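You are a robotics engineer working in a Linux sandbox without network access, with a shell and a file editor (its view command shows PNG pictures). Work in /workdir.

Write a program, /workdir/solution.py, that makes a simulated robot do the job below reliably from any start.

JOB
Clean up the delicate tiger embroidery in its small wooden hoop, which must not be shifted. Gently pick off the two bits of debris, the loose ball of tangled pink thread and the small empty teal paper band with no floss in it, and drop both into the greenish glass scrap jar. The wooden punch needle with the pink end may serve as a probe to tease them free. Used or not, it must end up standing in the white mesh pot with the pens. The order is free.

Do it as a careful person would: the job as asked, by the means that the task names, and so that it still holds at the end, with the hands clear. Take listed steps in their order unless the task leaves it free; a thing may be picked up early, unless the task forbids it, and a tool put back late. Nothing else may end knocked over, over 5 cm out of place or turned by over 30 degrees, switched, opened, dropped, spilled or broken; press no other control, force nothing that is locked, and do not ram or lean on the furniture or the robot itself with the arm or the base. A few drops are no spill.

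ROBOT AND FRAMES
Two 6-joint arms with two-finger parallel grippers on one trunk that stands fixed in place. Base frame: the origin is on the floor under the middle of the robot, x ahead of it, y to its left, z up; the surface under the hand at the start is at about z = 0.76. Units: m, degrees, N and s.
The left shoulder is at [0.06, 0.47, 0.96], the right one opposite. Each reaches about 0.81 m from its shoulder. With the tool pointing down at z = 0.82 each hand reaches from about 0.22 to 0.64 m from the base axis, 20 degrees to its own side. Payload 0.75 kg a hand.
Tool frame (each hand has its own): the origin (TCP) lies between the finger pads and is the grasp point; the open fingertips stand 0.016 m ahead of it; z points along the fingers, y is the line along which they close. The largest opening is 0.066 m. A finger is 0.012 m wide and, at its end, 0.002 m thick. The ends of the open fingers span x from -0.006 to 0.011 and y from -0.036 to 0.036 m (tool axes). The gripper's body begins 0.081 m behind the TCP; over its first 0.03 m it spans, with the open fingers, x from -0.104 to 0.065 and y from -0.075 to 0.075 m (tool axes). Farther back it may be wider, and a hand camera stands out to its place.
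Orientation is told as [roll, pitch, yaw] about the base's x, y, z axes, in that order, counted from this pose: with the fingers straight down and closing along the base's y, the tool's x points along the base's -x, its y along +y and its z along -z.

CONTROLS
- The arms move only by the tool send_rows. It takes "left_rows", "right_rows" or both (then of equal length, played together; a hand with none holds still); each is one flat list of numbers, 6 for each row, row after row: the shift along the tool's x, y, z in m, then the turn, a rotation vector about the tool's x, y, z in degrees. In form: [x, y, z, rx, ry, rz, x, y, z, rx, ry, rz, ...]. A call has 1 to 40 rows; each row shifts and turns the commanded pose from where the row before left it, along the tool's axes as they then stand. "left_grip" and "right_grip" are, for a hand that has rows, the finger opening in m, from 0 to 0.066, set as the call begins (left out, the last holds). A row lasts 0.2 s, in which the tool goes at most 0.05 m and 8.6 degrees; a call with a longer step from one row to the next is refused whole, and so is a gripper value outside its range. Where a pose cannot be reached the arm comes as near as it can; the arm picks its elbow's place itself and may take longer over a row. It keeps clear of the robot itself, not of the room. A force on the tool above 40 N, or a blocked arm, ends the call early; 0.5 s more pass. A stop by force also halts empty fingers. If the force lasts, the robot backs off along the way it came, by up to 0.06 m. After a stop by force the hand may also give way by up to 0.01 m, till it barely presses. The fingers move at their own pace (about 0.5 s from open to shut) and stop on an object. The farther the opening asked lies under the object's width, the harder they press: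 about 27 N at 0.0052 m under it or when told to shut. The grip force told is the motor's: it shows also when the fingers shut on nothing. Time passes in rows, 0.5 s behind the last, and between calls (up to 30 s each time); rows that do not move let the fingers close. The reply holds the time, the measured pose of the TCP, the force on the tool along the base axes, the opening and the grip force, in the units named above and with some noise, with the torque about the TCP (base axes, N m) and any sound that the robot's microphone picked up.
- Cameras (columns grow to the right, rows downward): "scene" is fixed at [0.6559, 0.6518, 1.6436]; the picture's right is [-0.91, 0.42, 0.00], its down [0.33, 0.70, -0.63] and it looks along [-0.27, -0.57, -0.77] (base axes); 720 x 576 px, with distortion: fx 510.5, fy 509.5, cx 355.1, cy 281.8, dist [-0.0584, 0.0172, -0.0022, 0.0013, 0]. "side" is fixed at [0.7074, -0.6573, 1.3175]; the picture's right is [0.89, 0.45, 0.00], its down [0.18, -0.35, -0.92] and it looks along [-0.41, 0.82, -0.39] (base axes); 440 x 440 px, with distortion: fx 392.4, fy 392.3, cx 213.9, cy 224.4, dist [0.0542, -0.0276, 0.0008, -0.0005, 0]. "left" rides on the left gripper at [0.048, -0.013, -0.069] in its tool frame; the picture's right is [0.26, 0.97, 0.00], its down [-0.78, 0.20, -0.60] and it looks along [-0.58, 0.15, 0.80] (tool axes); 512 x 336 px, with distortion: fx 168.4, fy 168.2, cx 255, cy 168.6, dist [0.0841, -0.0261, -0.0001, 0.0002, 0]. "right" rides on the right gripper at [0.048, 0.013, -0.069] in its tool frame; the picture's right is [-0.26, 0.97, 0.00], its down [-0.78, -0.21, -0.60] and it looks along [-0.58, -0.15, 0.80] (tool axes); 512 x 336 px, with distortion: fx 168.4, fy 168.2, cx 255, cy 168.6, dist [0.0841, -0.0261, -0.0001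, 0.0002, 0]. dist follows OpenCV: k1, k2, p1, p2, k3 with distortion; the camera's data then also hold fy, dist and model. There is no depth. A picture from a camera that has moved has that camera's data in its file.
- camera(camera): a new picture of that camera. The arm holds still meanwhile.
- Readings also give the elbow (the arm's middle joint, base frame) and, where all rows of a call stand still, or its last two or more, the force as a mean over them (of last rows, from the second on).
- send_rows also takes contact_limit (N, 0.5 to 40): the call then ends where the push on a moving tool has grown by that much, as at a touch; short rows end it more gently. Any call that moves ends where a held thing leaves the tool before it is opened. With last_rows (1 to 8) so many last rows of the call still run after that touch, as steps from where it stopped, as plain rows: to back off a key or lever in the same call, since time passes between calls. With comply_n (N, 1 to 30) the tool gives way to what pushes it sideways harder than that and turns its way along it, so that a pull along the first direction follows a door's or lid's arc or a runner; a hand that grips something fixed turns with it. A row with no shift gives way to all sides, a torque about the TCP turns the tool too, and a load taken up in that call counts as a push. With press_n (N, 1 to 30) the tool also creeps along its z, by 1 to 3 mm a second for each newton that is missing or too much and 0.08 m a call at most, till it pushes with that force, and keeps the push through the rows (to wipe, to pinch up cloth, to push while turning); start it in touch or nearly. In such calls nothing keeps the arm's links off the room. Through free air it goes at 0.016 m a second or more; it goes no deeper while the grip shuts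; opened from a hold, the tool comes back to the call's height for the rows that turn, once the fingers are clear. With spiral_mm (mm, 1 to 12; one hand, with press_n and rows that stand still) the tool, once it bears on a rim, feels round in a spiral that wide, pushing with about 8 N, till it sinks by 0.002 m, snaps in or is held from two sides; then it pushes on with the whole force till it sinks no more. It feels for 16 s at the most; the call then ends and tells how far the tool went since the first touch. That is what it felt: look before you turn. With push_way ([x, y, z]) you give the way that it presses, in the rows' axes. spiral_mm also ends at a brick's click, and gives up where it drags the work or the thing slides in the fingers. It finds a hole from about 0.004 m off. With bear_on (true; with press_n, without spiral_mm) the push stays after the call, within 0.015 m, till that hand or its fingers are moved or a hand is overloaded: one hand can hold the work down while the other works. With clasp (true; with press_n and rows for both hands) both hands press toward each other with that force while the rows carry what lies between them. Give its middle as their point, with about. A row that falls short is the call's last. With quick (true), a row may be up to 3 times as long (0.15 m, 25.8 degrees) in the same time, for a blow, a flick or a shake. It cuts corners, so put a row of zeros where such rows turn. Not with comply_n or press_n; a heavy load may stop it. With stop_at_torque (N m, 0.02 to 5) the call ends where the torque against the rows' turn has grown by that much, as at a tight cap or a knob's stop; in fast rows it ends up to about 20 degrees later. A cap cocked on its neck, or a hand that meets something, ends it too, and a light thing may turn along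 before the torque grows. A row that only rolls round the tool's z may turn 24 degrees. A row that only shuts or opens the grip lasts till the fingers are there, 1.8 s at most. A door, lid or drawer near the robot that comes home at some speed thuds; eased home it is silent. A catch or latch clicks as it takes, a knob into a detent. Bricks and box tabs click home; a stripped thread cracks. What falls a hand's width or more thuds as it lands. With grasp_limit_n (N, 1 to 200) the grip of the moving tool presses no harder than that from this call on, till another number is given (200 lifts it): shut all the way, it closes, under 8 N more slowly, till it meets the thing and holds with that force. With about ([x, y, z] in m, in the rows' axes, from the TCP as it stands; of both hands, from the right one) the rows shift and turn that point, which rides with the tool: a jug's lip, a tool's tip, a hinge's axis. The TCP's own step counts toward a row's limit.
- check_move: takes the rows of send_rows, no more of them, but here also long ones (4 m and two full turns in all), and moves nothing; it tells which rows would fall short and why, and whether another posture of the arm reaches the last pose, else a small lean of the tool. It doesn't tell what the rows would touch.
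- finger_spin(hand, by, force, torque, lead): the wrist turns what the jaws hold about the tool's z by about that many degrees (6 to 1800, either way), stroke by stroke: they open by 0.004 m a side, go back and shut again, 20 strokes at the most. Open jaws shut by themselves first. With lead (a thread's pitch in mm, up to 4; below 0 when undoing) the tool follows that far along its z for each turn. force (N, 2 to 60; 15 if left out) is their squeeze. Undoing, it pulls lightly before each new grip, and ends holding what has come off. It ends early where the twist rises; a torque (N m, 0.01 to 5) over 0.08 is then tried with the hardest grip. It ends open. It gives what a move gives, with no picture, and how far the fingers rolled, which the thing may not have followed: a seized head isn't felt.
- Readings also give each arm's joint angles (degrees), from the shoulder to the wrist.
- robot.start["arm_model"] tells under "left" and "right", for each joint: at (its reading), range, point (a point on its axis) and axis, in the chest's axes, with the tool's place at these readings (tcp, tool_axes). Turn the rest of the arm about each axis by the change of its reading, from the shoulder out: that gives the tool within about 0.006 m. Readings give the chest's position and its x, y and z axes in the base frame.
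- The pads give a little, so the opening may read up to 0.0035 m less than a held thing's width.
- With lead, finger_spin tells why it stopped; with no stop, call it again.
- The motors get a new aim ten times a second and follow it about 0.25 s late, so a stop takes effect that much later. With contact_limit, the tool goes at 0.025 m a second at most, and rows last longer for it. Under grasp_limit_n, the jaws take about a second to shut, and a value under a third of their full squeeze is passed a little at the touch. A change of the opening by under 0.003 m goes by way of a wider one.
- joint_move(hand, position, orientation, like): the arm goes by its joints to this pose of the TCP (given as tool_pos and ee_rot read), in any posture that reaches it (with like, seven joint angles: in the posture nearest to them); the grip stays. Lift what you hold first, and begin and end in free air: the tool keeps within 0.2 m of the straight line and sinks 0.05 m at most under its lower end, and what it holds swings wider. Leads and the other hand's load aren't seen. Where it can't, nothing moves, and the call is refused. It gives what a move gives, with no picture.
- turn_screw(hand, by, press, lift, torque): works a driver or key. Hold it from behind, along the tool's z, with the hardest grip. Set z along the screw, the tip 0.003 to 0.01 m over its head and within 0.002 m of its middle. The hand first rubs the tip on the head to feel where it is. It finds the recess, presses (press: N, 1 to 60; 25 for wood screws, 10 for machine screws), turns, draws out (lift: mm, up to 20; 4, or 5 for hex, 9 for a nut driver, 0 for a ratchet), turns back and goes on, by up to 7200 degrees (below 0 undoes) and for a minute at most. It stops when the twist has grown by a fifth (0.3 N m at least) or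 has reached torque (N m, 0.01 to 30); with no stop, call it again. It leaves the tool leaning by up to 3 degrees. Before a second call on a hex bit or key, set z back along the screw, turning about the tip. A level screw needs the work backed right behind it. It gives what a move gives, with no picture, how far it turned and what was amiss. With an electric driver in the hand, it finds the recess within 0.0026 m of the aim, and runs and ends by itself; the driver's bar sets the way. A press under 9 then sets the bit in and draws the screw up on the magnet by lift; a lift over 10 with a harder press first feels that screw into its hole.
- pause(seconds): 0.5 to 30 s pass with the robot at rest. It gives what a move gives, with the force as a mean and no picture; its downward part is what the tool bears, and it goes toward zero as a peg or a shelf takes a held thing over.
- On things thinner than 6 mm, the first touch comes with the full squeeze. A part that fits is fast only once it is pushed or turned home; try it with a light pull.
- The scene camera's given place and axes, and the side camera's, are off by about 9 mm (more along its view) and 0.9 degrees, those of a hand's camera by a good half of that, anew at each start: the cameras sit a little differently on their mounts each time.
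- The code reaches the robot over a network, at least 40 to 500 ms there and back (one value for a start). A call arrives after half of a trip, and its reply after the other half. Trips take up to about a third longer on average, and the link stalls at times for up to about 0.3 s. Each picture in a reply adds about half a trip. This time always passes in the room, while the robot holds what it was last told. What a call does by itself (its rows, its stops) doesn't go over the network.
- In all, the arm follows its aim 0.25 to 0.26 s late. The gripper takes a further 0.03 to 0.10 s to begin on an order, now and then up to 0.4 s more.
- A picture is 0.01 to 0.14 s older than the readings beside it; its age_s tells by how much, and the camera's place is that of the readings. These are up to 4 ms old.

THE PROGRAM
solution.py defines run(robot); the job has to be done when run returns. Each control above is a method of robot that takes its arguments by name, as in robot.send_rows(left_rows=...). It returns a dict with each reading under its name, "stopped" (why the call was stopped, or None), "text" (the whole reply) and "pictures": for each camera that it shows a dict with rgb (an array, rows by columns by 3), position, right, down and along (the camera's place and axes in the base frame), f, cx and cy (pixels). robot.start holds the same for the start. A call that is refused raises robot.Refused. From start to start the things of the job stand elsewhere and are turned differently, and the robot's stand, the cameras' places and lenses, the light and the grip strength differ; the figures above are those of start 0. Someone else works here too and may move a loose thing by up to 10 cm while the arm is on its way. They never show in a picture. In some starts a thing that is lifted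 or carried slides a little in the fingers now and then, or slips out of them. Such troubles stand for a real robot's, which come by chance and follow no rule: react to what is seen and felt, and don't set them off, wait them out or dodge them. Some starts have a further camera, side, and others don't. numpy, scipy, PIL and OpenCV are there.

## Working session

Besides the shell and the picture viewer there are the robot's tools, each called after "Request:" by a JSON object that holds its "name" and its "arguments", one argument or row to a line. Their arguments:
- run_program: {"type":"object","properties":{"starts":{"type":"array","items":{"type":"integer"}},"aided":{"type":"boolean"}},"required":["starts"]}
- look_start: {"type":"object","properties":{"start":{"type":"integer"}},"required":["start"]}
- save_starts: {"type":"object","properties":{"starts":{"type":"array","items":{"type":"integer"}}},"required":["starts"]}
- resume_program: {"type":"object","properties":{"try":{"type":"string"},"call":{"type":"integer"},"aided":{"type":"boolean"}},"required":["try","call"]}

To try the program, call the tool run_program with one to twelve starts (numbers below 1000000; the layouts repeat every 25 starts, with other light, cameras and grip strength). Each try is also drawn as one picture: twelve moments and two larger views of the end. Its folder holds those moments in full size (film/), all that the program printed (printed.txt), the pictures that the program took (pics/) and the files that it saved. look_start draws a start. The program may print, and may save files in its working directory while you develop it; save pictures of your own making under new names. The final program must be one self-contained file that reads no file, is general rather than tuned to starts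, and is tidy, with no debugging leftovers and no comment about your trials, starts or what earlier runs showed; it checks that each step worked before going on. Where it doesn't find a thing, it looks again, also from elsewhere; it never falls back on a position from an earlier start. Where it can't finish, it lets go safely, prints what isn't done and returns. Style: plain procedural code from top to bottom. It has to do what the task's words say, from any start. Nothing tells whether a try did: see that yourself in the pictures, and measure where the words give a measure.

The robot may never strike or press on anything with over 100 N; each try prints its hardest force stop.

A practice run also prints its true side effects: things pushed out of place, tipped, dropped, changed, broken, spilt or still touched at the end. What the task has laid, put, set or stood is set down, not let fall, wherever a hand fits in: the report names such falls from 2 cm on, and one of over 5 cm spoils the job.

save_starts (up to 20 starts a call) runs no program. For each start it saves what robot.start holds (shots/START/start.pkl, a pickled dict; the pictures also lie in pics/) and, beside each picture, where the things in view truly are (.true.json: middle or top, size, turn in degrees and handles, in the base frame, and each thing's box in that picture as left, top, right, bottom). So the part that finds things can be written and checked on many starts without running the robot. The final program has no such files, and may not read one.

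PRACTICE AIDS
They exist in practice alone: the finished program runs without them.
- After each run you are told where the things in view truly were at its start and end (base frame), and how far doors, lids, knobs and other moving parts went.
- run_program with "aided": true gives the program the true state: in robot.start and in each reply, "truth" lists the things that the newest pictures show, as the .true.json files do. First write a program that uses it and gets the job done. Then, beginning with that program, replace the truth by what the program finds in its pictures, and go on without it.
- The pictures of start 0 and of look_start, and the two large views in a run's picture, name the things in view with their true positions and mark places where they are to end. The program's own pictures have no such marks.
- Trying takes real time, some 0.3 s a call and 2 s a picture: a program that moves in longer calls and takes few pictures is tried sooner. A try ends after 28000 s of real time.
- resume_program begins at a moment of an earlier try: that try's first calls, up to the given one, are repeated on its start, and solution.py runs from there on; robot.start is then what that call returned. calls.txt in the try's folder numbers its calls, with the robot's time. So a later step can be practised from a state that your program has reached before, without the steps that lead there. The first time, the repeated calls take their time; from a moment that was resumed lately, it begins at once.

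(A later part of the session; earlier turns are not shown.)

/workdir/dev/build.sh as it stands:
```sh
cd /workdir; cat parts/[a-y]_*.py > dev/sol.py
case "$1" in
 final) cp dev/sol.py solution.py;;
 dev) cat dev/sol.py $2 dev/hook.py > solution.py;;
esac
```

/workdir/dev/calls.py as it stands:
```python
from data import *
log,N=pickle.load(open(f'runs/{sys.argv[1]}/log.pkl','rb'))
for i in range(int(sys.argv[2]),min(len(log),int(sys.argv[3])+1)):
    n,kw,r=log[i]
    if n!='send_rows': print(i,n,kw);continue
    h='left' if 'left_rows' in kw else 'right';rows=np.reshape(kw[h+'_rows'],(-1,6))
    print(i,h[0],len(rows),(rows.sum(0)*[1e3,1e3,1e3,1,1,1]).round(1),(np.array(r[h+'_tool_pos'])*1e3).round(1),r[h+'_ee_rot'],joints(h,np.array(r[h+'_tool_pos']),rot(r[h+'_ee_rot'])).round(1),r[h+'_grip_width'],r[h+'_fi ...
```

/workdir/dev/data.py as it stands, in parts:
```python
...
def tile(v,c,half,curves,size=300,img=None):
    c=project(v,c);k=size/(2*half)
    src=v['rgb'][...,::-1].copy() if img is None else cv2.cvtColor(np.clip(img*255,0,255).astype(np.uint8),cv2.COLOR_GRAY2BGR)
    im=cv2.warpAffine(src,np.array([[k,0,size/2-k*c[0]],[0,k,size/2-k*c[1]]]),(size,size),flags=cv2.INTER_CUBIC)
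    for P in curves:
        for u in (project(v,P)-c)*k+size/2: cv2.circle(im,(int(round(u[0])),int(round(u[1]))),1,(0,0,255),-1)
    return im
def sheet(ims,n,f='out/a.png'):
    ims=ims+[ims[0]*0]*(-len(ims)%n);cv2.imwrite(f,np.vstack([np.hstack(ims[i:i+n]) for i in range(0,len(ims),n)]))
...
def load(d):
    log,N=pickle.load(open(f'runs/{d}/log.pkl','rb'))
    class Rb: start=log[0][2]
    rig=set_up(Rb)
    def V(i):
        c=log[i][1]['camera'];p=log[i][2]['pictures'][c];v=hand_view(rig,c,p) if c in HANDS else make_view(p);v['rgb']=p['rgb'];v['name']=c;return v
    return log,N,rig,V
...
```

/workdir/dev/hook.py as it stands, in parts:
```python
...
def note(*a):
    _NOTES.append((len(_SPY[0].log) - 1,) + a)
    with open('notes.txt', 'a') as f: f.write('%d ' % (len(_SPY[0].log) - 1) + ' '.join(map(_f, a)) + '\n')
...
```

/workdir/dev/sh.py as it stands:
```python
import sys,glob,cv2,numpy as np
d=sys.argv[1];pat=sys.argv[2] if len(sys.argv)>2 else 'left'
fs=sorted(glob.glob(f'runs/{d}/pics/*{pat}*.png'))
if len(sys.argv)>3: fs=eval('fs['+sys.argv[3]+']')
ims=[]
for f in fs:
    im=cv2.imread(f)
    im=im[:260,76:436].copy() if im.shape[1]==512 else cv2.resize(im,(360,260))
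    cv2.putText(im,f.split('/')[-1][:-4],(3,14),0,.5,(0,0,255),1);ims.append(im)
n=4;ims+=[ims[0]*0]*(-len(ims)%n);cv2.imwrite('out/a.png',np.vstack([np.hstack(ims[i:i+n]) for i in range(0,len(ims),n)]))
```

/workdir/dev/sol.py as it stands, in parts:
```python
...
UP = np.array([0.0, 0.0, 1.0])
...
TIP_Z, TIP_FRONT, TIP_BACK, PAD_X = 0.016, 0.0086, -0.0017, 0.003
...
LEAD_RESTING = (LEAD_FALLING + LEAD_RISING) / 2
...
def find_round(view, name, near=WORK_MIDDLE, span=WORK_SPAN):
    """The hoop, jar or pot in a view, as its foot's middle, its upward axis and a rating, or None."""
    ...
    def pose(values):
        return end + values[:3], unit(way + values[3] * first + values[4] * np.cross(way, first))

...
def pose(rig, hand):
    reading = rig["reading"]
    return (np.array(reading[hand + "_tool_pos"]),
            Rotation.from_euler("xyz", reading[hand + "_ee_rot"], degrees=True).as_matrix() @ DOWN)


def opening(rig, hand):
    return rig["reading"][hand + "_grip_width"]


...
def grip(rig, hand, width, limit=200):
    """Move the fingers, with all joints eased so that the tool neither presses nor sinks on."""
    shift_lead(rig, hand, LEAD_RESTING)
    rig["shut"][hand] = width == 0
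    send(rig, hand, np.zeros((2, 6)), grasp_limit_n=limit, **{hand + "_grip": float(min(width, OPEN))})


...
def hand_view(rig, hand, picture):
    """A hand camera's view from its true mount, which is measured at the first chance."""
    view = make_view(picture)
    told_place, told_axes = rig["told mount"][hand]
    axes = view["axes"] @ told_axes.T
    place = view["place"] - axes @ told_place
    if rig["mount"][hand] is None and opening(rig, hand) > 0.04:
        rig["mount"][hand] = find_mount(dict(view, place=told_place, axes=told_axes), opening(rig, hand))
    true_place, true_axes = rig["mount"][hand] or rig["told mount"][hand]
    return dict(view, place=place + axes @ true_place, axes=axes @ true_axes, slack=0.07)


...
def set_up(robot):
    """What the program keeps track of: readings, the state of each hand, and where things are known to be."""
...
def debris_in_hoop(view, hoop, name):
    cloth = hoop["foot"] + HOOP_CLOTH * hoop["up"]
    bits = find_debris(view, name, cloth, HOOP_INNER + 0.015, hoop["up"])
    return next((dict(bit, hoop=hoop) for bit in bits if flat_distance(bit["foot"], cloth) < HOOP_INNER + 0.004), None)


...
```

Request:
{"name": "run_program", "arguments": {
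  "starts": [10,11,15,16,18,19],
  "aided": true
}}

```text
start 10: the program did not end by itself; ended at 55 s after 41 calls; force stops 0; side effects: the physics blew up; tangle pink is still touched; picture: runs/031_start10/film.png
truly, at the start (base frame, m): thread tangle middle [0.654, 0.37, 0.781], turned 67.0 degrees; scrap jar middle [0.468, 0.221, 0.803], turned 10.0 degrees; empty skein band middle [0.646, 0.33, 0.775], turned -90.0 degrees; punch needle middle [0.414, 0.02, 0.769], turned -90.0 degrees; pen pot middle [0.35, -0.1, 0.809], turned -90.0 degrees; tiger embroidery hoop middle [0.664, 0.352, 0.767], turned -90.0 degrees; pen middle [0.343, -0.09, 0.823], turned 71.0 degrees; pen middle [0.35, -0.107, 0.823], turned -109.0 degrees; thread tangle middle [0.457, 0.234, 0.772], turned 10.0 degrees; thread tangle middle [0.485, 0.224, 0.772], turned 10.0 degrees; parked thread middle [0.645, 0.399, 0.773]; linen cloth middle [0.636, 0.384, 0.764]; parked thread middle [0.695, 0.331, 0.772]; practice hoop middle [0.59, -0.048, 0.765], turned -70.0 degrees; butter floss skein middle [0.692, 0.504, 0.766], turned -90.0 degrees; hoop thumb screw middle [0.721, 0.376, 0.769], turned to -0.0 degrees (shut -360.0, open 360.0)
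truly, parts that move: hoop thumb screw turns from -360 (shut) to 360 (open) degrees: -0 at the start, -0 to -0 on the way, -0 at the end; winder crank turns from 0 (shut) to 360 (open) degrees: 0 at the start, 0 to 0 on the way, 0 at the end; winder chuck turns from 0 (shut) to 360 (open) degrees: 0 at the start, 0 to 0 on the way, 0 at the end
  STOP 41 stopped in row 1: the simulation cannot go on; the commanded pose is now the measured one

start 11: the program ran to its end; ended at 301 s after 204 calls; force stops 0; side effects: none; picture: runs/031_start11/film.png
truly, at the start (base frame, m): thread tangle middle [0.654, 0.37, 0.781], turned 67.0 degrees; scrap jar middle [0.509, 0.219, 0.803], turned -125.0 degrees; empty skein band middle [0.646, 0.329, 0.775], turned -90.0 degrees; punch needle middle [0.414, 0.02, 0.769], turned -90.0 degrees; pen pot middle [0.35, -0.1, 0.809], turned -90.0 degrees; tiger embroidery hoop middle [0.664, 0.351, 0.767], turned -90.0 degrees; pen middle [0.343, -0.09, 0.823], turned 71.0 degrees; pen middle [0.35, -0.107, 0.823], turned -109.0 degrees; thread tangle middle [0.499, 0.205, 0.772], turned -125.0 degrees; practice hoop middle [0.59, -0.048, 0.765], turned -70.0 degrees; thread tangle middle [0.526, 0.218, 0.772], turned -125.0 degrees; floss cone middle [0.565, -0.22, 0.824], turned -90.0 degrees
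truly, at the end (base frame, m): thread tangle middle [0.514, 0.236, 0.775], turned 154.0 degrees; scrap jar middle [0.509, 0.219, 0.803], turned -125.0 degrees; empty skein band middle [0.499, 0.233, 0.767], turned -80.0 degrees; punch needle middle [0.367, -0.115, 0.827], turned -115.0 degrees; pen pot middle [0.35, -0.1, 0.809], turned -90.0 degrees; tiger embroidery hoop middle [0.664, 0.351, 0.767], turned -90.0 degrees; winder crank middle [0.534, -0.43, 0.823], turned to 0.0 degrees (shut 0.0, open 360.0); winder chuck middle [0.565, -0.33, 0.806], turned to 0.0 degrees (shut 0.0, open 360.0); floss cone middle [0.565, -0.22, 0.824], turned -90.0 degrees; thread tangle middle [0.499, 0.204, 0.772], turned -124.0 degrees; thread tangle middle [0.528, 0.217, 0.772], turned -126.0 degrees; linen cloth middle [0.636, 0.384, 0.764]; pen middle [0.35, -0.107, 0.823], turned -109.0 degrees; pen middle [0.343, -0.09, 0.823], turned 71.0 degrees
truly, parts that move: winder crank turns from 0 (shut) to 360 (open) degrees: 0 at the start, 0 to 0 on the way, 0 at the end; winder chuck turns from 0 (shut) to 360 (open) degrees: 0 at the start, 0 to 0 on the way, 0 at the end; hoop thumb screw turns from -360 (shut) to 360 (open) degrees: -0 at the start, -0 to -0 on the way, 0 at the end; practice hoop screw turns from -360 (shut) to 0 (open) degrees: 0 at the start, 0 to 0 on the way, 0 at the end
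Done.

start 15: the program ran to its end; ended at 339 s after 211 calls; force stops 0; side effects: none; picture: runs/031_start15/film.png
truly, at the start (base frame, m): thread tangle middle [0.654, 0.37, 0.781], turned 67.0 degrees; scrap jar middle [0.428, 0.284, 0.803], turned -120.0 degrees; empty skein band middle [0.646, 0.33, 0.775], turned -90.0 degrees; punch needle middle [0.414, 0.02, 0.769], turned -90.0 degrees; pen pot middle [0.35, -0.1, 0.809], turned -90.0 degrees; tiger embroidery hoop middle [0.664, 0.352, 0.767], turned -90.0 degrees; pen middle [0.343, -0.09, 0.823], turned 71.0 degrees; pen middle [0.35, -0.107, 0.823], turned -109.0 degrees; thread tangle middle [0.445, 0.284, 0.772], turned -120.0 degrees; thread tangle middle [0.419, 0.269, 0.772], turned -120.0 degrees; parked thread middle [0.642, 0.396, 0.773]; practice hoop middle [0.59, -0.048, 0.765], turned -70.0 degrees; parked thread middle [0.645, 0.399, 0.773]; linen cloth middle [0.636, 0.384, 0.764]; floss cone middle [0.565, -0.22, 0.824], turned -90.0 degrees; parked thread middle [0.695, 0.331, 0.772]
truly, at the end (base frame, m): thread tangle middle [0.423, 0.303, 0.775], turned -113.0 degrees; scrap jar middle [0.428, 0.284, 0.803], turned -120.0 degrees; empty skein band middle [0.429, 0.283, 0.783], turned -131.0 degrees; punch needle middle [0.369, -0.113, 0.827], turned -128.0 degrees; pen pot middle [0.35, -0.1, 0.809], turned -90.0 degrees; tiger embroidery hoop middle [0.664, 0.352, 0.767], turned -90.0 degrees; winder crank middle [0.534, -0.43, 0.823], turned to 0.0 degrees (shut 0.0, open 360.0); thread tangle middle [0.445, 0.284, 0.772], turned -120.0 degrees; thread tangle middle [0.419, 0.269, 0.772], turned -120.0 degrees; winder chuck middle [0.565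, -0.33, 0.806], turned to 0.0 degrees (shut 0.0, open 360.0); floss cone middle [0.565, -0.22, 0.824], turned -90.0 degrees; pen middle [0.35, -0.107, 0.823], turned -109.0 degrees; parked thread middle [0.643, 0.395, 0.773]; parked thread middle [0.646, 0.398, 0.773]; linen cloth middle [0.636, 0.384, 0.764]; pen middle [0.343, -0.09, 0.823], turned 71.0 degrees
truly, parts that move: winder crank turns from 0 (shut) to 360 (open) degrees: 0 at the start, 0 to 0 on the way, 0 at the end; winder chuck turns from 0 (shut) to 360 (open) degrees: 0 at the start, 0 to 0 on the way, 0 at the end; hoop thumb screw turns from -360 (shut) to 360 (open) degrees: -0 at the start, -0 to -0 on the way, -0 at the end; practice hoop screw turns from -360 (shut) to 0 (open) degrees: 0 at the start, 0 to 0 on the way, 0 at the end
Done.

start 16: the program ran to its end; ended at 408 s after 201 calls; force stops 1, the hardest at 40 N; side effects: none; picture: runs/031_start16/film.png
truly, at the start (base frame, m): thread tangle middle [0.654, 0.37, 0.781], turned 67.0 degrees; scrap jar middle [0.441, 0.267, 0.803], turned 20.0 degrees; empty skein band middle [0.646, 0.33, 0.775], turned -90.0 degrees; punch needle middle [0.414, 0.02, 0.769], turned -90.0 degrees; pen pot middle [0.35, -0.1, 0.809], turned -90.0 degrees; tiger embroidery hoop middle [0.664, 0.352, 0.767], turned -90.0 degrees; pen middle [0.343, -0.09, 0.823], turned 71.0 degrees; pen middle [0.35, -0.107, 0.823], turned -109.0 degrees; floss cone middle [0.565, -0.22, 0.824], turned -90.0 degrees; practice hoop middle [0.59, -0.048, 0.765], turned -70.0 degrees; thread tangle middle [0.428, 0.278, 0.772], turned 20.0 degrees; thread tangle middle [0.457, 0.273, 0.772], turned 20.0 degrees
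truly, at the end (base frame, m): thread tangle middle [0.441, 0.257, 0.775], turned 137.0 degrees; scrap jar middle [0.441, 0.267, 0.803], turned 20.0 degrees; empty skein band middle [0.444, 0.282, 0.775], turned -109.0 degrees; punch needle middle [0.37, -0.112, 0.827], turned -122.0 degrees; pen pot middle [0.35, -0.1, 0.809], turned -90.0 degrees; tiger embroidery hoop middle [0.664, 0.351, 0.767], turned -90.0 degrees; winder crank middle [0.534, -0.43, 0.823], turned to 0.0 degrees (shut 0.0, open 360.0); thread tangle middle [0.427, 0.278, 0.772], turned 20.0 degrees; thread tangle middle [0.459, 0.273, 0.772], turned 21.0 degrees; winder chuck middle [0.565, -0.33, 0.806], turned to 0.0 degrees (shut 0.0, open 360.0); floss cone middle [0.565, -0.22, 0.824], turned -90.0 degrees; pen middle [0.35, -0.107, 0.823], turned -109.0 degrees; linen cloth middle [0.636, 0.384, 0.764]; pen middle [0.343, -0.09, 0.823], turned 71.0 degrees
truly, parts that move: winder crank turns from 0 (shut) to 360 (open) degrees: 0 at the start, 0 to 0 on the way, 0 at the end; winder chuck turns from 0 (shut) to 360 (open) degrees: 0 at the start, 0 to 0 on the way, 0 at the end; hoop thumb screw turns from -360 (shut) to 360 (open) degrees: -0 at the start, -0 to -0 on the way, 0 at the end; practice hoop screw turns from -360 (shut) to 0 (open) degrees: 0 at the start, 0 to 0 on the way, 0 at the end
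  STOP 48 stopped in row 6 (left hand): the force on the tool passed its limit at 40 N (the readings are from after the 
Done.

start 18: the program ran to its end; ended at 395 s after 211 calls; force stops 0; side effects: none; picture: runs/031_start18/film.png
truly, at the start (base frame, m): thread tangle middle [0.654, 0.37, 0.781], turned 67.0 degrees; scrap jar middle [0.344, 0.211, 0.803], turned -110.0 degrees; empty skein band middle [0.646, 0.329, 0.775], turned -90.0 degrees; punch needle middle [0.414, 0.02, 0.769], turned -90.0 degrees; pen pot middle [0.35, -0.1, 0.809], turned -90.0 degrees; tiger embroidery hoop middle [0.664, 0.351, 0.767], turned -90.0 degrees; pen middle [0.343, -0.09, 0.823], turned 71.0 degrees; pen middle [0.35, -0.107, 0.823], turned -109.0 degrees; thread tangle middle [0.338, 0.195, 0.772], turned -110.0 degrees; thread tangle middle [0.361, 0.214, 0.772], turned -110.0 degrees; floss cone middle [0.565, -0.22, 0.824], turned -90.0 degrees; practice hoop middle [0.59, -0.048, 0.765], turned -70.0 degrees
truly, at the end (base frame, m): scrap jar middle [0.344, 0.211, 0.803], turned -110.0 degrees; empty skein band middle [0.345, 0.212, 0.785], turned -165.0 degrees; punch needle middle [0.373, -0.107, 0.828], turned -116.0 degrees; pen pot middle [0.35, -0.1, 0.809], turned -90.0 degrees; tiger embroidery hoop middle [0.664, 0.351, 0.767], turned -90.0 degrees; winder crank middle [0.534, -0.43, 0.823], turned to 0.0 degrees (shut 0.0, open 360.0); winder chuck middle [0.565, -0.33, 0.806], turned to 0.0 degrees (shut 0.0, open 360.0); thread tangle middle [0.363, 0.214, 0.772], turned -110.0 degrees; thread tangle middle [0.338, 0.195, 0.772], turned -110.0 degrees; floss cone middle [0.565, -0.22, 0.824], turned -90.0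 degrees; pen middle [0.35, -0.107, 0.823], turned -109.0 degrees; pen middle [0.343, -0.09, 0.823], turned 71.0 degrees; linen cloth middle [0.636, 0.384, 0.764]
truly, parts that move: winder crank turns from 0 (shut) to 360 (open) degrees: 0 at the start, 0 to 0 on the way, 0 at the end; winder chuck turns from 0 (shut) to 360 (open) degrees: 0 at the start, 0 to 0 on the way, 0 at the end; hoop thumb screw turns from -360 (shut) to 360 (open) degrees: -0 at the start, -0 to -0 on the way, -0 at the end; practice hoop screw turns from -360 (shut) to 0 (open) degrees: 0 at the start, 0 to 0 on the way, 0 at the end
Done.

start 19: the program ran to its end; ended at 404 s after 227 calls; force stops 0; side effects: none; picture: runs/031_start19/film.png
truly, at the start (base frame, m): thread tangle middle [0.654, 0.37, 0.781], turned 67.0 degrees; scrap jar middle [0.262, 0.146, 0.803], turned 8.0 degrees; empty skein band middle [0.646, 0.33, 0.775], turned -90.0 degrees; punch needle middle [0.414, 0.02, 0.769], turned -90.0 degrees; pen pot middle [0.35, -0.1, 0.809], turned -90.0 degrees; tiger embroidery hoop middle [0.664, 0.352, 0.767], turned -90.0 degrees; pen middle [0.343, -0.09, 0.823], turned 71.0 degrees; pen middle [0.35, -0.107, 0.823], turned -109.0 degrees; thread tangle middle [0.279, 0.148, 0.772], turned 8.0 degrees; thread tangle middle [0.252, 0.159, 0.772], turned 8.0 degrees; practice hoop middle [0.59, -0.048, 0.765], turned -70.0 degrees; floss cone middle [0.565, -0.22, 0.824], turned -90.0 degrees
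truly, at the end (base frame, m): thread tangle middle [0.257, 0.124, 0.776], turned 168.0 degrees; scrap jar middle [0.262, 0.146, 0.803], turned 8.0 degrees; empty skein band middle [0.254, 0.141, 0.767], turned -173.0 degrees; punch needle middle [0.37, -0.111, 0.827], turned -114.0 degrees; pen pot middle [0.35, -0.1, 0.809], turned -90.0 degrees; tiger embroidery hoop middle [0.664, 0.352, 0.767], turned -90.0 degrees; winder crank middle [0.534, -0.43, 0.823], turned to 0.0 degrees (shut 0.0, open 360.0); winder chuck middle [0.565, -0.33, 0.806], turned to 0.0 degrees (shut 0.0, open 360.0); floss cone middle [0.565, -0.22, 0.824], turned -90.0 degrees; thread tangle middle [0.251, 0.16, 0.772], turned 7.0 degrees; thread tangle middle [0.28, 0.149, 0.772], turned 8.0 degrees; pen middle [0.35, -0.107, 0.823], turned -109.0 degrees; linen cloth middle [0.636, 0.384, 0.764]; pen middle [0.343, -0.09, 0.823], turned 71.0 degrees
truly, parts that move: winder crank turns from 0 (shut) to 360 (open) degrees: 0 at the start, 0 to 0 on the way, 0 at the end; winder chuck turns from 0 (shut) to 360 (open) degrees: 0 at the start, 0 to 0 on the way, 0 at the end; hoop thumb screw turns from -360 (shut) to 360 (open) degrees: -0 at the start, -0 to -0 on the way, 0 at the end; practice hoop screw turns from -360 (shut) to 0 (open) degrees: 0 at the start, 0 to 0 on the way, 0 at the end
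Done.
```

```bash
cd /workdir && python3 dev/rep.py 031; cat runs/031_start10/notes.txt | cut -c1-200; python3 dev/calls.py 031_start10 28 41 | cut -c1-260; python3 dev/calls.py 031_start16 44 51 | cut -c1-260; python3 dev/sh.py 031_start10 left
```

```text
start10 thread top 11 | e1.1
start11 thread top 10 | e0.2 tangle[3] gap 6.6 w 19.3 lift(tilt 0.2 miss 0) jar:277 e2.6 e-0.2 band[3] gap 3.0 w 26.0 lift(tilt 0.4 miss 0) jar:170 
     left e0.4 needle[3] w 17.5 held [-8.8 10.2] slope 0 plan [  9. -12.] gap 4.9 free 7.5 [-30.   6.] r0.80 st124/11.3 r0.69 st108/1.6 r0.76 st46/1.6 in [-0.9  0.5 -0.3] stand 0.61
start15 thread top 10 | e0.5 tangle[3] gap 6.1 w 19.0 lift(tilt 0.7 miss 0) jar:157 e1.4 band[3] gap 4.5 w 25.9 lift(tilt 0.5 miss 0) jar:314 
     left e1.7 e2.9 e-0.9 needle[3] w 17.4 held [-8.4  8. ] slope -3 plan [  9. -12.] gap 4.9 free 4.9 [-30.   6.] r0.77 st127/14.7 r0.81 st103/2.7 r0.81 st53/3.1 in [ 0.7 -0.5  0.2] stand 0.60
start16 thread top 12 | e-0.4 tangle[3] gap 3.2 w 19.0 lift(tilt 0.4 miss 0) jar:188 e-0.2 band[3] gap 2.8 w 26.4 lift(tilt 0.5 miss 0) jar:259 
     left e-0.4 needle[3] w 17.2 held [-7.2  8.2] slope -1 plan [12. -9.] gap 5.1 free 6.0 [-25.   6.] r0.74 st129/5.0 r0.77 st105/0.7 r0.84 st50/0.9 in [0.8 0.3 0.4] stand 0.81
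start18 thread top 11 | e-0.7 tangle[3] gap 1.6 w 18.7 lift(tilt 0.5 miss 0) jar:305 e0.6 band[3] gap 3.7 w 25.7 lift(tilt 0.5 miss 0) jar:322 
     left e-0.3 needle[4] w 17.6 held [-7.9  8.3] slope -1 plan [15. -6.] gap 3.8 free 5.0 [-20.   6.] r0.76 st125/15.8 r0.86 st104/2.5 r0.86 st51/2.2 in [ 0.6  0.5 -0.2] stand 0.70
start19 thread top 10 | e0.2 tangle[3] gap 4.0 w 19.2 lift(tilt 0.3 miss 0) jar:107 TOUCH(-11.8 2.7N 2.8) TOUCH(-11.8 2.7N 11.9) e11.5 HIGH 14.5 e-1.4 band[6] gap 0.7 w 25.9 lift(tilt 0.3 miss 0) jar:296 
     left e0.5 needle[3] w 17.4 held [-9.3 10.2] slope 0 plan [12. -6.] gap 5.8 free 8.2 [-15.   6.] r0.63 st132/10.4 r0.69 st105/1.4 r0.60 st49/1.6 in [0.4 0.2 0.2] stand 0.82
18 off 0.065 0.06708 [0.0012 -0.0011 0] [12.9 -1.7 -69] [-11.96 23.55 28.22 5.815 73.63 55.78]
20 off 0.024 0.01426 [0.0002 0.0036 0] [11.3 -1.1 -68.9] [-11.49 23.89 38.79 5.676 65.07 55.36]
22 off 0.024 0.02471 [-0.0011 0.0013 0] [11.5 -1.2 -69] [-11.74 24.29 37.61 5.67 66.44 55.33]
36 off 0.024 0.007725 [0.0001 0.0008 0] [10.3 -0.6 -68.9] [-11.78 22.96 38.12 5.557 65.95 55.19]
40 eased True 0.001125
40 down thread tangle 0.005125 [0.0008 0.0008 0.0011] [-11.81 22.19 37.85 5.625 66.09 55.16]
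28 l 2 [ 0.5 -1.2  2.8  0.2  0.2  0. ] [657.5 363.5 820.2] [11.7, -1.5, -69.0] [-11.8  24.5  38.2   5.6  65.7  55.3] 0.0399 0.0 [2.0, -0.1, 3.0] 
29 l 2 [ 0.5 -1.2  2.8  0.2  0.2  0. ] [656.7 363.6 819. ] [11.5, -1.3, -69.0] [-11.8  24.4  38.2   5.6  65.9  55.2] 0.0399 0.0 [-13.2, 2.8, 2.9] 
30 l 2 [ 0.5 -1.2  2.8  0.2  0.2  0. ] [656.5 364.  816.9] [11.3, -1.2, -69.0] [-11.8  24.1  38.    5.6  66.   55.3] 0.0399 0.1 [-1.5, -0.7, 3.6] 
31 l 2 [ 0.5 -1.2  2.8  0.2  0.2  0. ] [655.6 364.  813.9] [11.1, -1.1, -69.0] [-11.8  23.9  38.2   5.6  65.9  55.3] 0.0399 0.0 [-8.5, 1.1, 3.9] 
32 l 2 [ 0.5 -1.2  2.8  0.2  0.2  0. ] [654.6 364.1 808.4] [10.7, -0.8, -69.0] [-11.8  23.3  38.1   5.6  65.9  55.3] 0.0399 0.1 [-25.5, 6.5, 2.5] 
33 l 2 [ 0.2 -0.7  1.6  0.1  0.1  0. ] [655.  364.1 808.4] [10.7, -0.8, -69.0] [-11.8  23.2  37.9   5.6  66.   55.3] 0.0399 0.1 [-2.5, 0.4, 4.2] 
34 l 2 [ 0.2 -0.7  1.6  0.1  0.1  0. ] [654.8 364.1 807.5] [10.7, -0.8, -69.0] [-11.8  23.2  38.    5.6  65.9  55.3] 0.0399 0.1 [-12.0, 3.1, 3.1] 
35 l 2 [ 0.2 -0.5  1.1  0.1  0.1  0. ] [653.3 364.3 804.1] [10.3, -0.6, -68.9] [-11.8  23.   38.1   5.6  65.9  55.2] 0.0399 0.1 [-25.7, 5.1, 2.0] 
36 camera {'camera': 'left'}
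37 l 2 [ 0.5 -1.2  2.8  0.2  0.2  0. ] [652.8 364.4 801.3] [10.0, -0.4, -68.9] [-11.8  22.5  37.8   5.6  66.2  55.2] 0.0399 0.0 [-19.4, 4.8, 2.4] 
38 l 2 [ 0.4 -1.   2.3  0.2  0.1  0. ] [653.2 364.4 800.7] [10.1, -0.5, -69.0] [-11.8  22.5  37.9   5.5  65.9  55.3] 0.0399 0.0 [-11.1, 2.2, 3.5] 
39 l 2 [ 0.3 -0.9  2.   0.2  0.1  0. ] [652.5 364.7 797.3] [9.9, -0.3, -69.0] [-11.8  22.2  37.9   5.6  65.9  55.3] 0.0399 0.1 [-8.2, 0.7, 4.4] 
40 l 2 [-1.4  3.7 -9.  -0.8 -0.5 -0.1] [652.  364.5 797.5] [9.8, -0.2, -68.9] [-11.8  22.2  37.8   5.6  66.1  55.2] 0.0399 0.0 [-8.8, 0.5, -0.7] 
41 l 2 [0. 0. 0. 0. 0. 0.] [652.1 364.9 798.1] [9.8, -0.2, -68.9] [-11.8  22.2  37.8   5.6  66.2  55.2] 0.021 4.6 [6.1, -1.2, 2.2] stopped in row 1: the simulation cannot go on; the commanded pose is now the measured one
44 l 8 [  0.8   1.5 -10.6   0.4   0.3  -0.1] [653.2 365.5 861.3] [9.2, 2.7, -73.3] [-12.2  24.   28.9   6.9  78.4  60.3] 0.0183 3.4 [-9.2, 1.9, -7.5] 
45 camera {'camera': 'left'}
46 l 6 [-0.4  2.4 -8.3 -0.2 -0.2  0.1] [655.6 364.6 872.6] [9.5, 2.4, -73.7] [-12.2  23.9  26.6   6.7  80.1  60.9] 0.0183 4.0 [-15.4, 2.8, -7.1] 
47 camera {'camera': 'left'}
48 l 6 [ 1.5 -0.2 -9.2  0.1  0.1 -0.3] [654.2 365.  878.7] [9.5, 2.4, -73.5] [-12.2  24.6  26.8   6.7  80.7  60.8] 0.0183 3.6 [-9.6, 1.7, -2.6] stopped in row 6 (left hand): the force on the tool passed its limit at 40 N (the readings are from after the stop);
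49 pause {'seconds': 1.0}
50 camera {'camera': 'left'}
51 l 6 [ 12.4  -0.5 -91.8  -1.4  -0.7  -0.1] [635.1 368.9 949.7] [9.2, 2.4, -73.5] [-12.2  31.6  26.5   6.5  88.2  61.7] 0.0183 3.9 [-5.2, 0.6, -9.5] 
```

View /workdir/out/a.png

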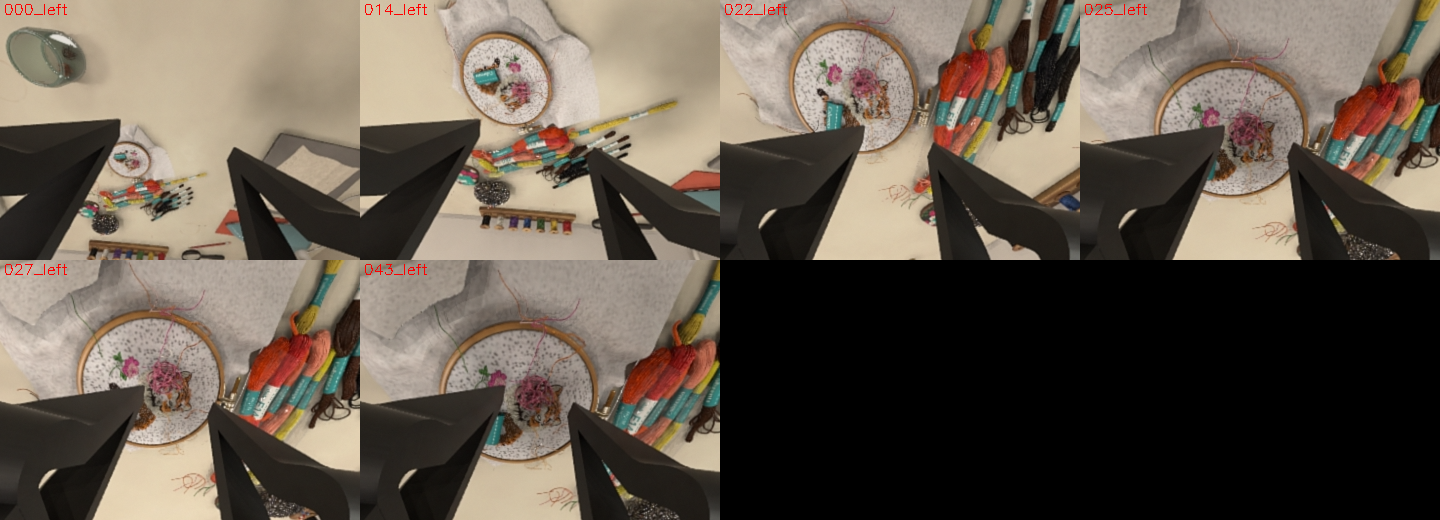

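```bash
cd /workdir && cat > dev/t6.py <<'E'
from data import *
log,N,rig,V=load('031_start10')
for t in log[36][2]['truth']:
    if t['name'] in('thread tangle','parked thread','empty skein band','tiger embroidery hoop'): print({k:v for k,v in t.items() if k not in('box','boxes')})
print(log[41][2]['text'])
print(rig['mount']['left'][0],rig['told mount']['left'][0])
ims=[]
for d,i in(('031_start10',36),('030_start10',None),('031_start11',None),('031_start15',None),('031_start16',None),('031_start18',None),('030_start9',None),('030_start13',None)):
    log,N,rig,V=load(d)
    dn=[n for n in N if n[1]=='down'][0][0]
    cams=[k for k in range(dn) if log[k][0]=='camera'];v=V(cams[-1])
    hoop=find_round(v,'hoop',np.array([.66,.352,.76]),.05);bit=debris_in_hoop(v,hoop,'thread tangle')
    rig['reading']=log[dn][2];p,R=pose(rig,'left')
    cur=[np.array([[x,s*w,TIP_Z] for x in np.linspace(TIP_BACK,TIP_FRONT,8)])@R.T+p for s in(-1,1) for w in(.02,.0105)]
    im=tile(v,bit['foot']+.008*UP,50,cur+[bit['foot'][None]+.008*UP],400);cv2.putText(im,d,(3,14),0,.5,(0,0,255),1);ims.append(im)
    print(d,(bit['foot']+.008*bit['up']-p)@R*1e3,bit['area']*1e6,R.T@bit['up'])
sheet(ims,4)
E
python3 dev/t6.py
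```

```text
{'name': 'thread tangle', 'centre': [0.654, 0.37, 0.781], 'size': [0.026, 0.026, 0.017], 'yaw': 67.0, 'tilt': 170, 'foot_top_z': [0.77, 0.793]}
{'name': 'empty skein band', 'centre': [0.646, 0.33, 0.775], 'size': [0.029, 0.02, 0.006], 'yaw': -90.0, 'tilt': 0, 'foot_top_z': [0.771, 0.778]}
{'name': 'tiger embroidery hoop', 'centre': [0.664, 0.352, 0.767], 'size': [0.108, 0.116, 0.013], 'yaw': -90.0, 'tilt': 0, 'foot_top_z': [0.76, 0.773]}
{'name': 'parked thread', 'centre': [0.643, 0.385, 0.776], 'corners': [[0.649, 0.383, 0.778], [0.636, 0.394, 0.773], [0.636, 0.394, 0.773], [0.643, 0.377, 0.772]], 'top_z': 0.778}
{'name': 'parked thread', 'centre': [0.638, 0.387, 0.772], 'corners': [[0.647, 0.362, 0.773], [0.639, 0.4, 0.773], [0.619, 0.405, 0.767], [0.64, 0.356, 0.772]], 'top_z': 0.779}
{'name': 'parked thread', 'centre': [0.642, 0.396, 0.773], 'corners': [[0.65, 0.422, 0.763], [0.65, 0.422, 0.763], [0.639, 0.366, 0.772], [0.642, 0.368, 0.773]], 'top_z': 0.783}
{'name': 'parked thread', 'centre': [0.659, 0.397, 0.772], 'corners': [[0.669, 0.408, 0.765], [0.653, 0.406, 0.774], [0.658, 0.37, 0.773], [0.658, 0.37, 0.773]], 'top_z': 0.774}
{'name': 'parked thread', 'centre': [0.645, 0.399, 0.773], 'corners': [[0.667, 0.408, 0.768], [0.611, 0.406, 0.765], [0.611, 0.406, 0.765], [0.657, 0.369, 0.773]], 'top_z': 0.781}
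{'name': 'parked thread', 'centre': [0.604, 0.368, 0.771], 'corners': [[0.616, 0.357, 0.772], [0.592, 0.376, 0.764], [0.592, 0.376, 0.764], [0.616, 0.357, 0.772]], 'top_z': 0.774}
{'name': 'parked thread', 'centre': [0.695, 0.331, 0.772], 'corners': [[0.72, 0.333, 0.765], [0.666, 0.349, 0.773], [0.666, 0.349, 0.773], [0.714, 0.316, 0.762]], 'top_z': 0.777}
{'name': 'parked thread', 'centre': [0.694, 0.317, 0.77], 'corners': [[0.713, 0.305, 0.771], [0.665, 0.351, 0.773], [0.665, 0.351, 0.773], [0.7, 0.292, 0.761]], 'top_z': 0.775}
time: 55.4
left_tool_pos: [0.6521, 0.3649, 0.7981]
left_ee_rot: [9.8, -0.2, -68.9]
left_ft_force: [6.1, -1.2, 2.2]
left_mean force: [-4.54, 0.76, -0.02]
left_moment: [0.17, 0.37, 0.02]
left_grip_width: 0.021
left_finger_force: 4.6
left_joint angles: [11.8, 56.6, 0.0, 48.9, -5.7, 66.3, -55.3]
left_elbow: [0.3355, 0.4123, 1.076]
right_tool_pos: [0.3195, -0.4705, 1.0501]
right_ee_rot: [1.5, 0.3, -0.2]
right_ft_force: [-1.2, 0.4, -1.0]
right_mean force: [-1.58, 0.01, 0.1]
right_moment: [0.0, 0.0, -0.02]
right_grip_width: 0.0662
right_finger_force: 0.1
right_joint angles: [-1.3, -18.6, 0.0, 111.2, 1.5, 87.8, -1.2]
right_elbow: [0.0245, -0.4711, 1.2621]
chest position: [-0.0001, -0.0001, 0.9602]
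chest axes: [[1.0, 0.0, 0.0], [0.0, 1.0, 0.0], [0.0, 0.0, 1.0]]
stopped in row 1: the simulation cannot go on; the commanded pose is now the measured one
[ 0.048  -0.0114 -0.0733] [ 0.0485 -0.0134 -0.0689]
031_start10 [ 2.0851 -0.7118 17.5705] 367.5 [ 0.0251  0.1761 -0.9841]
030_start10 [ 1.4087 -1.3315 18.6568] 347.0 [ 0.0137  0.1849 -0.9827]
031_start11 [ 3.8646  1.1946 17.1203] 371.5 [-0.027   0.1719 -0.9847]
031_start15 [ 1.9235 -0.7828 16.747 ] 347.74999999999994 [ 0.0187  0.1693 -0.9854]
031_start16 [ 2.4992  0.0653 16.8096] 368.625 [ 0.0221  0.1732 -0.9846]
031_start18 [ 2.9994 -0.0742 15.813 ] 364.75 [ 0.0262  0.1741 -0.9844]
030_start9 [ 3.4582 -1.4254 18.5923] 323.5 [ 0.0092  0.1666 -0.986 ]
030_start13 [ 3.1113 -1.6962 18.4579] 364.25 [ 0.0056  0.1827 -0.9831]
```

View /workdir/out/a.png

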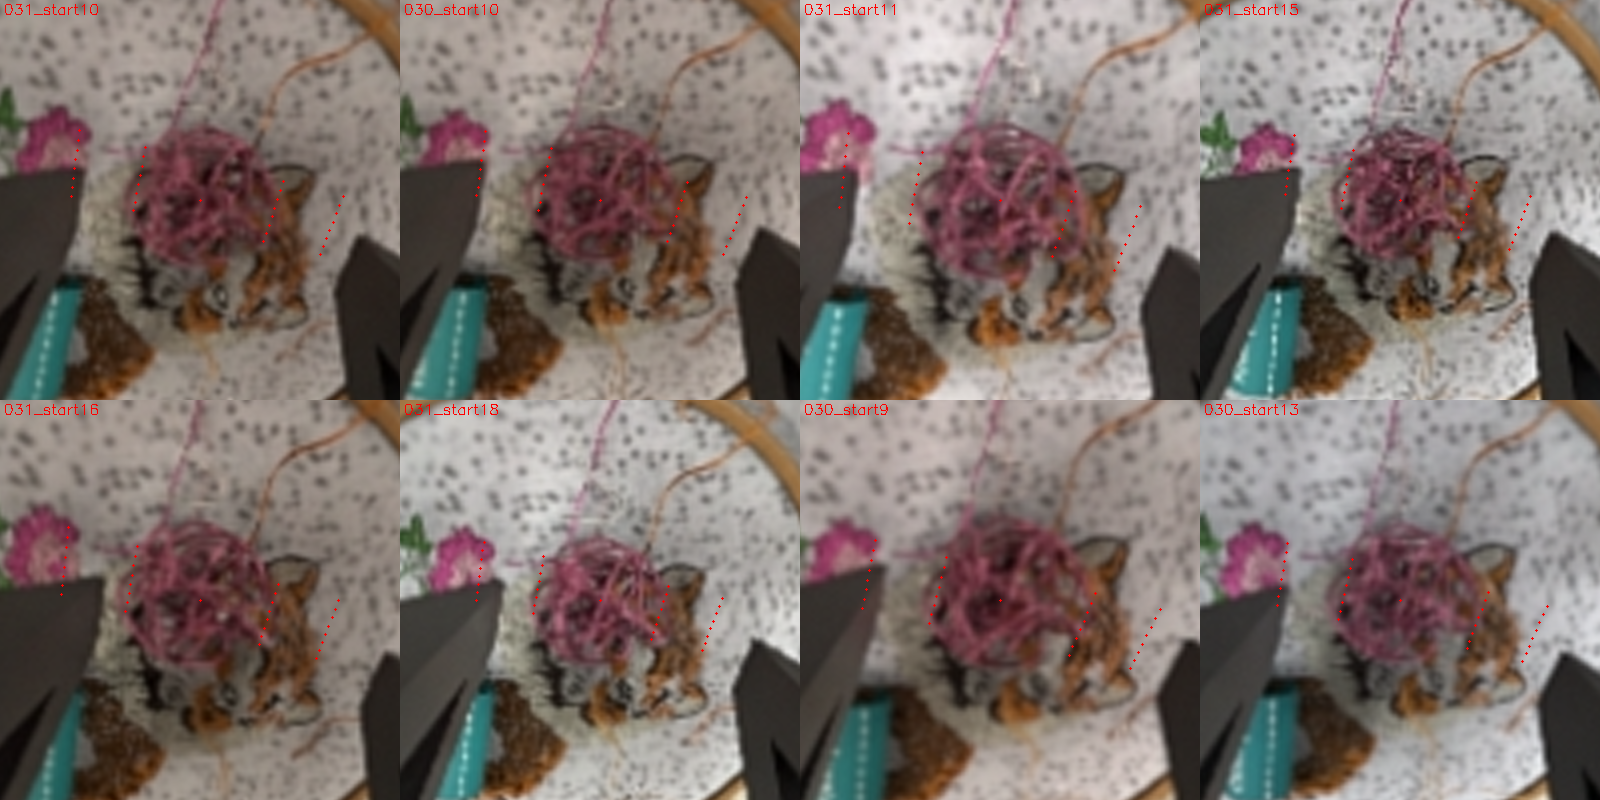

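```bash
cd /workdir && cat > dev/m1.py <<'E'
def run(robot):
    rig = set_up(robot); rig["lead"]["left"] = LEAD_RESTING
    def tr():
        r = robot.camera(camera="left")
        return [(t['centre'], t['yaw'], t['tilt'], t['size']) for t in r['truth'] if t['name'] == 'thread tangle' and t['centre'][0] > .6]
    for f in FORCES:
        grip(rig, "left", 0.0, f)
        a = opening(rig, "left"), rig["reading"]["left_finger_force"], rig["reading"]["left_tool_pos"]
        print(f, a, tr())
        grip(rig, "left", 0.038)
FORCES = (6, 6, 6, 6)
E
sh dev/build.sh dev dev/m1.py
```

```text
(no output)
```

Request:
{"name": "resume_program", "arguments": {
  "try": "031_start10",
  "call": 40,
  "aided": true
}}

```text
start 10: the program ran to its end; ended at 67 s after 15 calls; force stops 0; side effects: none; picture: runs/032_start10/film.png
truly, at the start (base frame, m): thread tangle middle [0.654, 0.37, 0.781], turned 67.0 degrees; scrap jar middle [0.468, 0.221, 0.803], turned 10.0 degrees; empty skein band middle [0.646, 0.33, 0.775], turned -90.0 degrees; punch needle middle [0.414, 0.02, 0.769], turned -90.0 degrees; pen pot middle [0.35, -0.1, 0.809], turned -90.0 degrees; tiger embroidery hoop middle [0.664, 0.352, 0.767], turned -90.0 degrees; pen middle [0.343, -0.09, 0.823], turned 71.0 degrees; pen middle [0.35, -0.107, 0.823], turned -109.0 degrees; thread tangle middle [0.457, 0.234, 0.772], turned 10.0 degrees; thread tangle middle [0.485, 0.224, 0.772], turned 10.0 degrees; parked thread middle [0.645, 0.399, 0.773]; linen cloth middle [0.636, 0.384, 0.764]; parked thread middle [0.695, 0.331, 0.772]; practice hoop middle [0.59, -0.048, 0.765], turned -70.0 degrees; butter floss skein middle [0.692, 0.504, 0.766], turned -90.0 degrees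; hoop thumb screw middle [0.721, 0.376, 0.769], turned to -0.0 degrees (shut -360.0, open 360.0)
truly, at the end (base frame, m): thread tangle middle [0.653, 0.365, 0.781], turned 51.0 degrees; scrap jar middle [0.468, 0.221, 0.803], turned 10.0 degrees; empty skein band middle [0.645, 0.328, 0.775], turned -90.0 degrees; punch needle middle [0.414, 0.02, 0.769], turned -90.0 degrees; pen pot middle [0.35, -0.1, 0.809], turned -90.0 degrees; tiger embroidery hoop middle [0.662, 0.35, 0.767], turned -90.0 degrees; parked thread middle [0.642, 0.384, 0.776]; parked thread middle [0.637, 0.386, 0.772]; parked thread middle [0.641, 0.394, 0.773]; parked thread middle [0.658, 0.396, 0.772]; linen cloth middle [0.635, 0.383, 0.764]; parked thread middle [0.644, 0.397, 0.773]; parked thread middle [0.603, 0.367, 0.771]; parked thread middle [0.694, 0.33, 0.772]; parked thread middle [0.693, 0.316, 0.77]; hoop thumb screw middle [0.72, 0.375, 0.769], turned to -0.0 degrees (shut -360.0, open 360.0)
truly, parts that move: hoop thumb screw turns from -360 (shut) to 360 (open) degrees: -0 at the start, -0 to -0 on the way, -0 at the end; winder crank turns from 0 (shut) to 360 (open) degrees: 0 at the start, 0 to 0 on the way, 0 at the end; winder chuck turns from 0 (shut) to 360 (open) degrees: 0 at the start, 0 to 0 on the way, 0 at the end
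6 (0.0211, 3.9, [0.6509, 0.3652, 0.7955]) [([0.652, 0.37, 0.782], 66.0, 171, [0.026, 0.026, 0.017])]
6 (0.0207, 4.5, [0.6524, 0.3651, 0.7967]) [([0.653, 0.37, 0.783], 65.0, 172, [0.026, 0.026, 0.017])]
6 (0.0212, 4.2, [0.6523, 0.3646, 0.7974]) [([0.653, 0.371, 0.783], 65.0, 171, [0.026, 0.026, 0.017])]
6 (0.0209, 3.3, [0.6509, 0.365, 0.7951]) [([0.654, 0.365, 0.781], 50.0, 168, [0.026, 0.026, 0.017])]
```

```bash
cd /workdir && cat > dev/m1.py <<'E'
def run(robot):
    rig = set_up(robot); rig["lead"]["left"] = LEAD_RESTING
    def tr():
        r = robot.camera(camera="left")
        return [(t['centre'], t['yaw'], t['tilt']) for t in r['truth'] if t['name'] in ('thread tangle', 'tiger embroidery hoop') and t['centre'][0] > .6]
    for k in range(40):
        grip(rig, "left", 0.0, FORCE)
        note('p', k, opening(rig, "left"), rig["reading"]["left_finger_force"], rig["reading"]["left_tool_pos"], tr() if k % 5 == 0 else '')
        if opening(rig, "left") < .005: break
        grip(rig, "left", 0.036)
FORCE = 6
E
sh dev/build.sh dev dev/m1.py
```

```text
(no output)
```

Request:
{"name": "resume_program", "arguments": {
  "try": "031_start10",
  "call": 40,
  "aided": true
}}

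```text
start 10: the program ran to its end; ended at 162 s after 78 calls; force stops 0; side effects: none; picture: runs/033_start10/film.png
truly, at the start (base frame, m): thread tangle middle [0.654, 0.37, 0.781], turned 67.0 degrees; scrap jar middle [0.468, 0.221, 0.803], turned 10.0 degrees; empty skein band middle [0.646, 0.33, 0.775], turned -90.0 degrees; punch needle middle [0.414, 0.02, 0.769], turned -90.0 degrees; pen pot middle [0.35, -0.1, 0.809], turned -90.0 degrees; tiger embroidery hoop middle [0.664, 0.352, 0.767], turned -90.0 degrees; pen middle [0.343, -0.09, 0.823], turned 71.0 degrees; pen middle [0.35, -0.107, 0.823], turned -109.0 degrees; thread tangle middle [0.457, 0.234, 0.772], turned 10.0 degrees; thread tangle middle [0.485, 0.224, 0.772], turned 10.0 degrees; parked thread middle [0.645, 0.399, 0.773]; linen cloth middle [0.636, 0.384, 0.764]; parked thread middle [0.695, 0.331, 0.772]; practice hoop middle [0.59, -0.048, 0.765], turned -70.0 degrees; butter floss skein middle [0.692, 0.504, 0.766], turned -90.0 degrees; hoop thumb screw middle [0.721, 0.376, 0.769], turned to -0.0 degrees (shut -360.0, open 360.0)
truly, at the end (base frame, m): thread tangle middle [0.676, 0.368, 0.78], turned 41.0 degrees; scrap jar middle [0.468, 0.221, 0.803], turned 10.0 degrees; empty skein band middle [0.641, 0.327, 0.775], turned -99.0 degrees; punch needle middle [0.414, 0.02, 0.769], turned -90.0 degrees; pen pot middle [0.35, -0.1, 0.809], turned -90.0 degrees; tiger embroidery hoop middle [0.662, 0.345, 0.767], turned -100.0 degrees; parked thread middle [0.647, 0.381, 0.776]; parked thread middle [0.641, 0.384, 0.772]; parked thread middle [0.664, 0.391, 0.772]; parked thread middle [0.648, 0.392, 0.772]; parked thread middle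 [0.651, 0.395, 0.774]; linen cloth middle [0.64, 0.382, 0.764]; parked thread middle [0.606, 0.372, 0.771]; parked thread middle [0.688, 0.322, 0.774]; parked thread middle [0.684, 0.307, 0.77]; hoop thumb screw middle [0.723, 0.359, 0.769], turned to 0.0 degrees (shut -360.0, open 360.0)
truly, parts that move: hoop thumb screw turns from -360 (shut) to 360 (open) degrees: -0 at the start, -0 to -0 on the way, 0 at the end
  STOP 74 stopped in row 2 (left hand): the held thing left the tool; the commanded pose is now the measured one
```

```bash
cd /workdir && cat runs/033*/notes.txt | cut -c1-150
```

```text
2 p 0 0.0214 5.2 [0.6515 0.365 0.7941] (([0.652 0.37 0.781] 65 170) ([0.663 0.352 0.767] -90 0))
4 p 1 0.0209 4.7 [0.6506 0.3651 0.7944] 
6 p 2 0.0214 5.6 [0.6518 0.3649 0.7953] 
8 p 3 0.022 5.7 [0.6521 0.3646 0.7965] 
10 p 4 0.022 3.8 [0.6517 0.365 0.7972] 
13 p 5 0.0221 3.8 [0.6518 0.3652 0.7973] (([0.652 0.372 0.783] 65 168) ([0.663 0.352 0.767] -90 0))
15 p 6 0.0207 5.1 [0.6518 0.3651 0.7968] 
17 p 7 0.0189 5.2 [0.6517 0.3648 0.7969] 
19 p 8 0.0199 4.3 [0.6519 0.3646 0.7978] 
21 p 9 0.022 3.2 [0.6519 0.3652 0.798] 
24 p 10 0.0224 3.7 [0.6522 0.3652 0.7975] (([0.656 0.364 0.782] 59 133) ([0.662 0.351 0.767] -90 0))
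26 p 11 0.0217 4.3 [0.6522 0.3657 0.7997] 
28 p 12 0.0182 4.2 [0.6533 0.3652 0.8027] 
30 p 13 0.018 3.1 [0.6541 0.3649 0.8015] 
32 p 14 0.0209 4.2 [0.6533 0.3655 0.7999] 
35 p 15 0.0211 5.6 [0.6533 0.3653 0.7998] (([0.657 0.364 0.782] 52 132) ([0.662 0.35 0.767] -90 0))
37 p 16 0.0203 2.9 [0.6533 0.3653 0.7999] 
39 p 17 0.0204 3.9 [0.6536 0.3654 0.8002] 
41 p 18 0.02 2.6 [0.6534 0.3652 0.8003] 
43 p 19 0.0201 3.6 [0.6537 0.3652 0.8004] 
46 p 20 0.0213 3.5 [0.6534 0.3651 0.8] (([0.658 0.363 0.782] 56 133) ([0.66 0.35 0.767] -90 0))
48 p 21 0.0204 5.5 [0.6535 0.3653 0.8002] 
50 p 22 0.0213 2.8 [0.6535 0.3653 0.8003] 
52 p 23 0.0207 6.4 [0.6535 0.3652 0.8004] 
54 p 24 0.0198 2.1 [0.6534 0.3651 0.8002] 
57 p 25 0.0209 3.9 [0.6533 0.365 0.8] (([0.657 0.364 0.782] 51 132) ([0.653 0.348 0.767] -89 0))
59 p 26 0.021 3.7 [0.6533 0.365 0.8002] 
61 p 27 0.0208 3.7 [0.6527 0.3648 0.8005] 
63 p 28 0.0197 5.4 [0.6531 0.3649 0.8009] 
65 p 29 0.0202 4.7 [0.6529 0.3648 0.8006] 
68 p 30 0.0219 3.4 [0.6531 0.3648 0.8009] (([0.657 0.365 0.784] 50 132) ([0.652 0.348 0.767] -89 0))
70 p 31 0.0209 4.2 [0.6521 0.3641 0.7979] 
72 p 32 0.0207 2.9 [0.6524 0.3648 0.8005] 
75 p 33 0.0001 13.1 [0.6543 0.3644 0.8021] 
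```

```bash
cd /workdir && sed -i 's/^FORCE = 6/FORCE = 2/' dev/m1.py && sh dev/build.sh dev dev/m1.py
```

```text
(no output)
```

Request:
{"name": "resume_program", "arguments": {
  "try": "031_start10",
  "call": 40,
  "aided": true
}}

```text
start 10: the program did not end by itself; ended at 77 s after 18 calls; force stops 0; side effects: the physics blew up; tangle pink is still touched; picture: runs/034_start10/film.png
truly, at the start (base frame, m): thread tangle middle [0.654, 0.37, 0.781], turned 67.0 degrees; scrap jar middle [0.468, 0.221, 0.803], turned 10.0 degrees; empty skein band middle [0.646, 0.33, 0.775], turned -90.0 degrees; punch needle middle [0.414, 0.02, 0.769], turned -90.0 degrees; pen pot middle [0.35, -0.1, 0.809], turned -90.0 degrees; tiger embroidery hoop middle [0.664, 0.352, 0.767], turned -90.0 degrees; pen middle [0.343, -0.09, 0.823], turned 71.0 degrees; pen middle [0.35, -0.107, 0.823], turned -109.0 degrees; thread tangle middle [0.457, 0.234, 0.772], turned 10.0 degrees; thread tangle middle [0.485, 0.224, 0.772], turned 10.0 degrees; parked thread middle [0.645, 0.399, 0.773]; linen cloth middle [0.636, 0.384, 0.764]; parked thread middle [0.695, 0.331, 0.772]; practice hoop middle [0.59, -0.048, 0.765], turned -70.0 degrees; butter floss skein middle [0.692, 0.504, 0.766], turned -90.0 degrees; hoop thumb screw middle [0.721, 0.376, 0.769], turned to -0.0 degrees (shut -360.0, open 360.0)
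truly, parts that move: hoop thumb screw turns from -360 (shut) to 360 (open) degrees: -0 at the start, -0 to -0 on the way, 0 at the end
  STOP 15 stopped in row 1: the simulation cannot go on; the commanded pose is now the measured one
```

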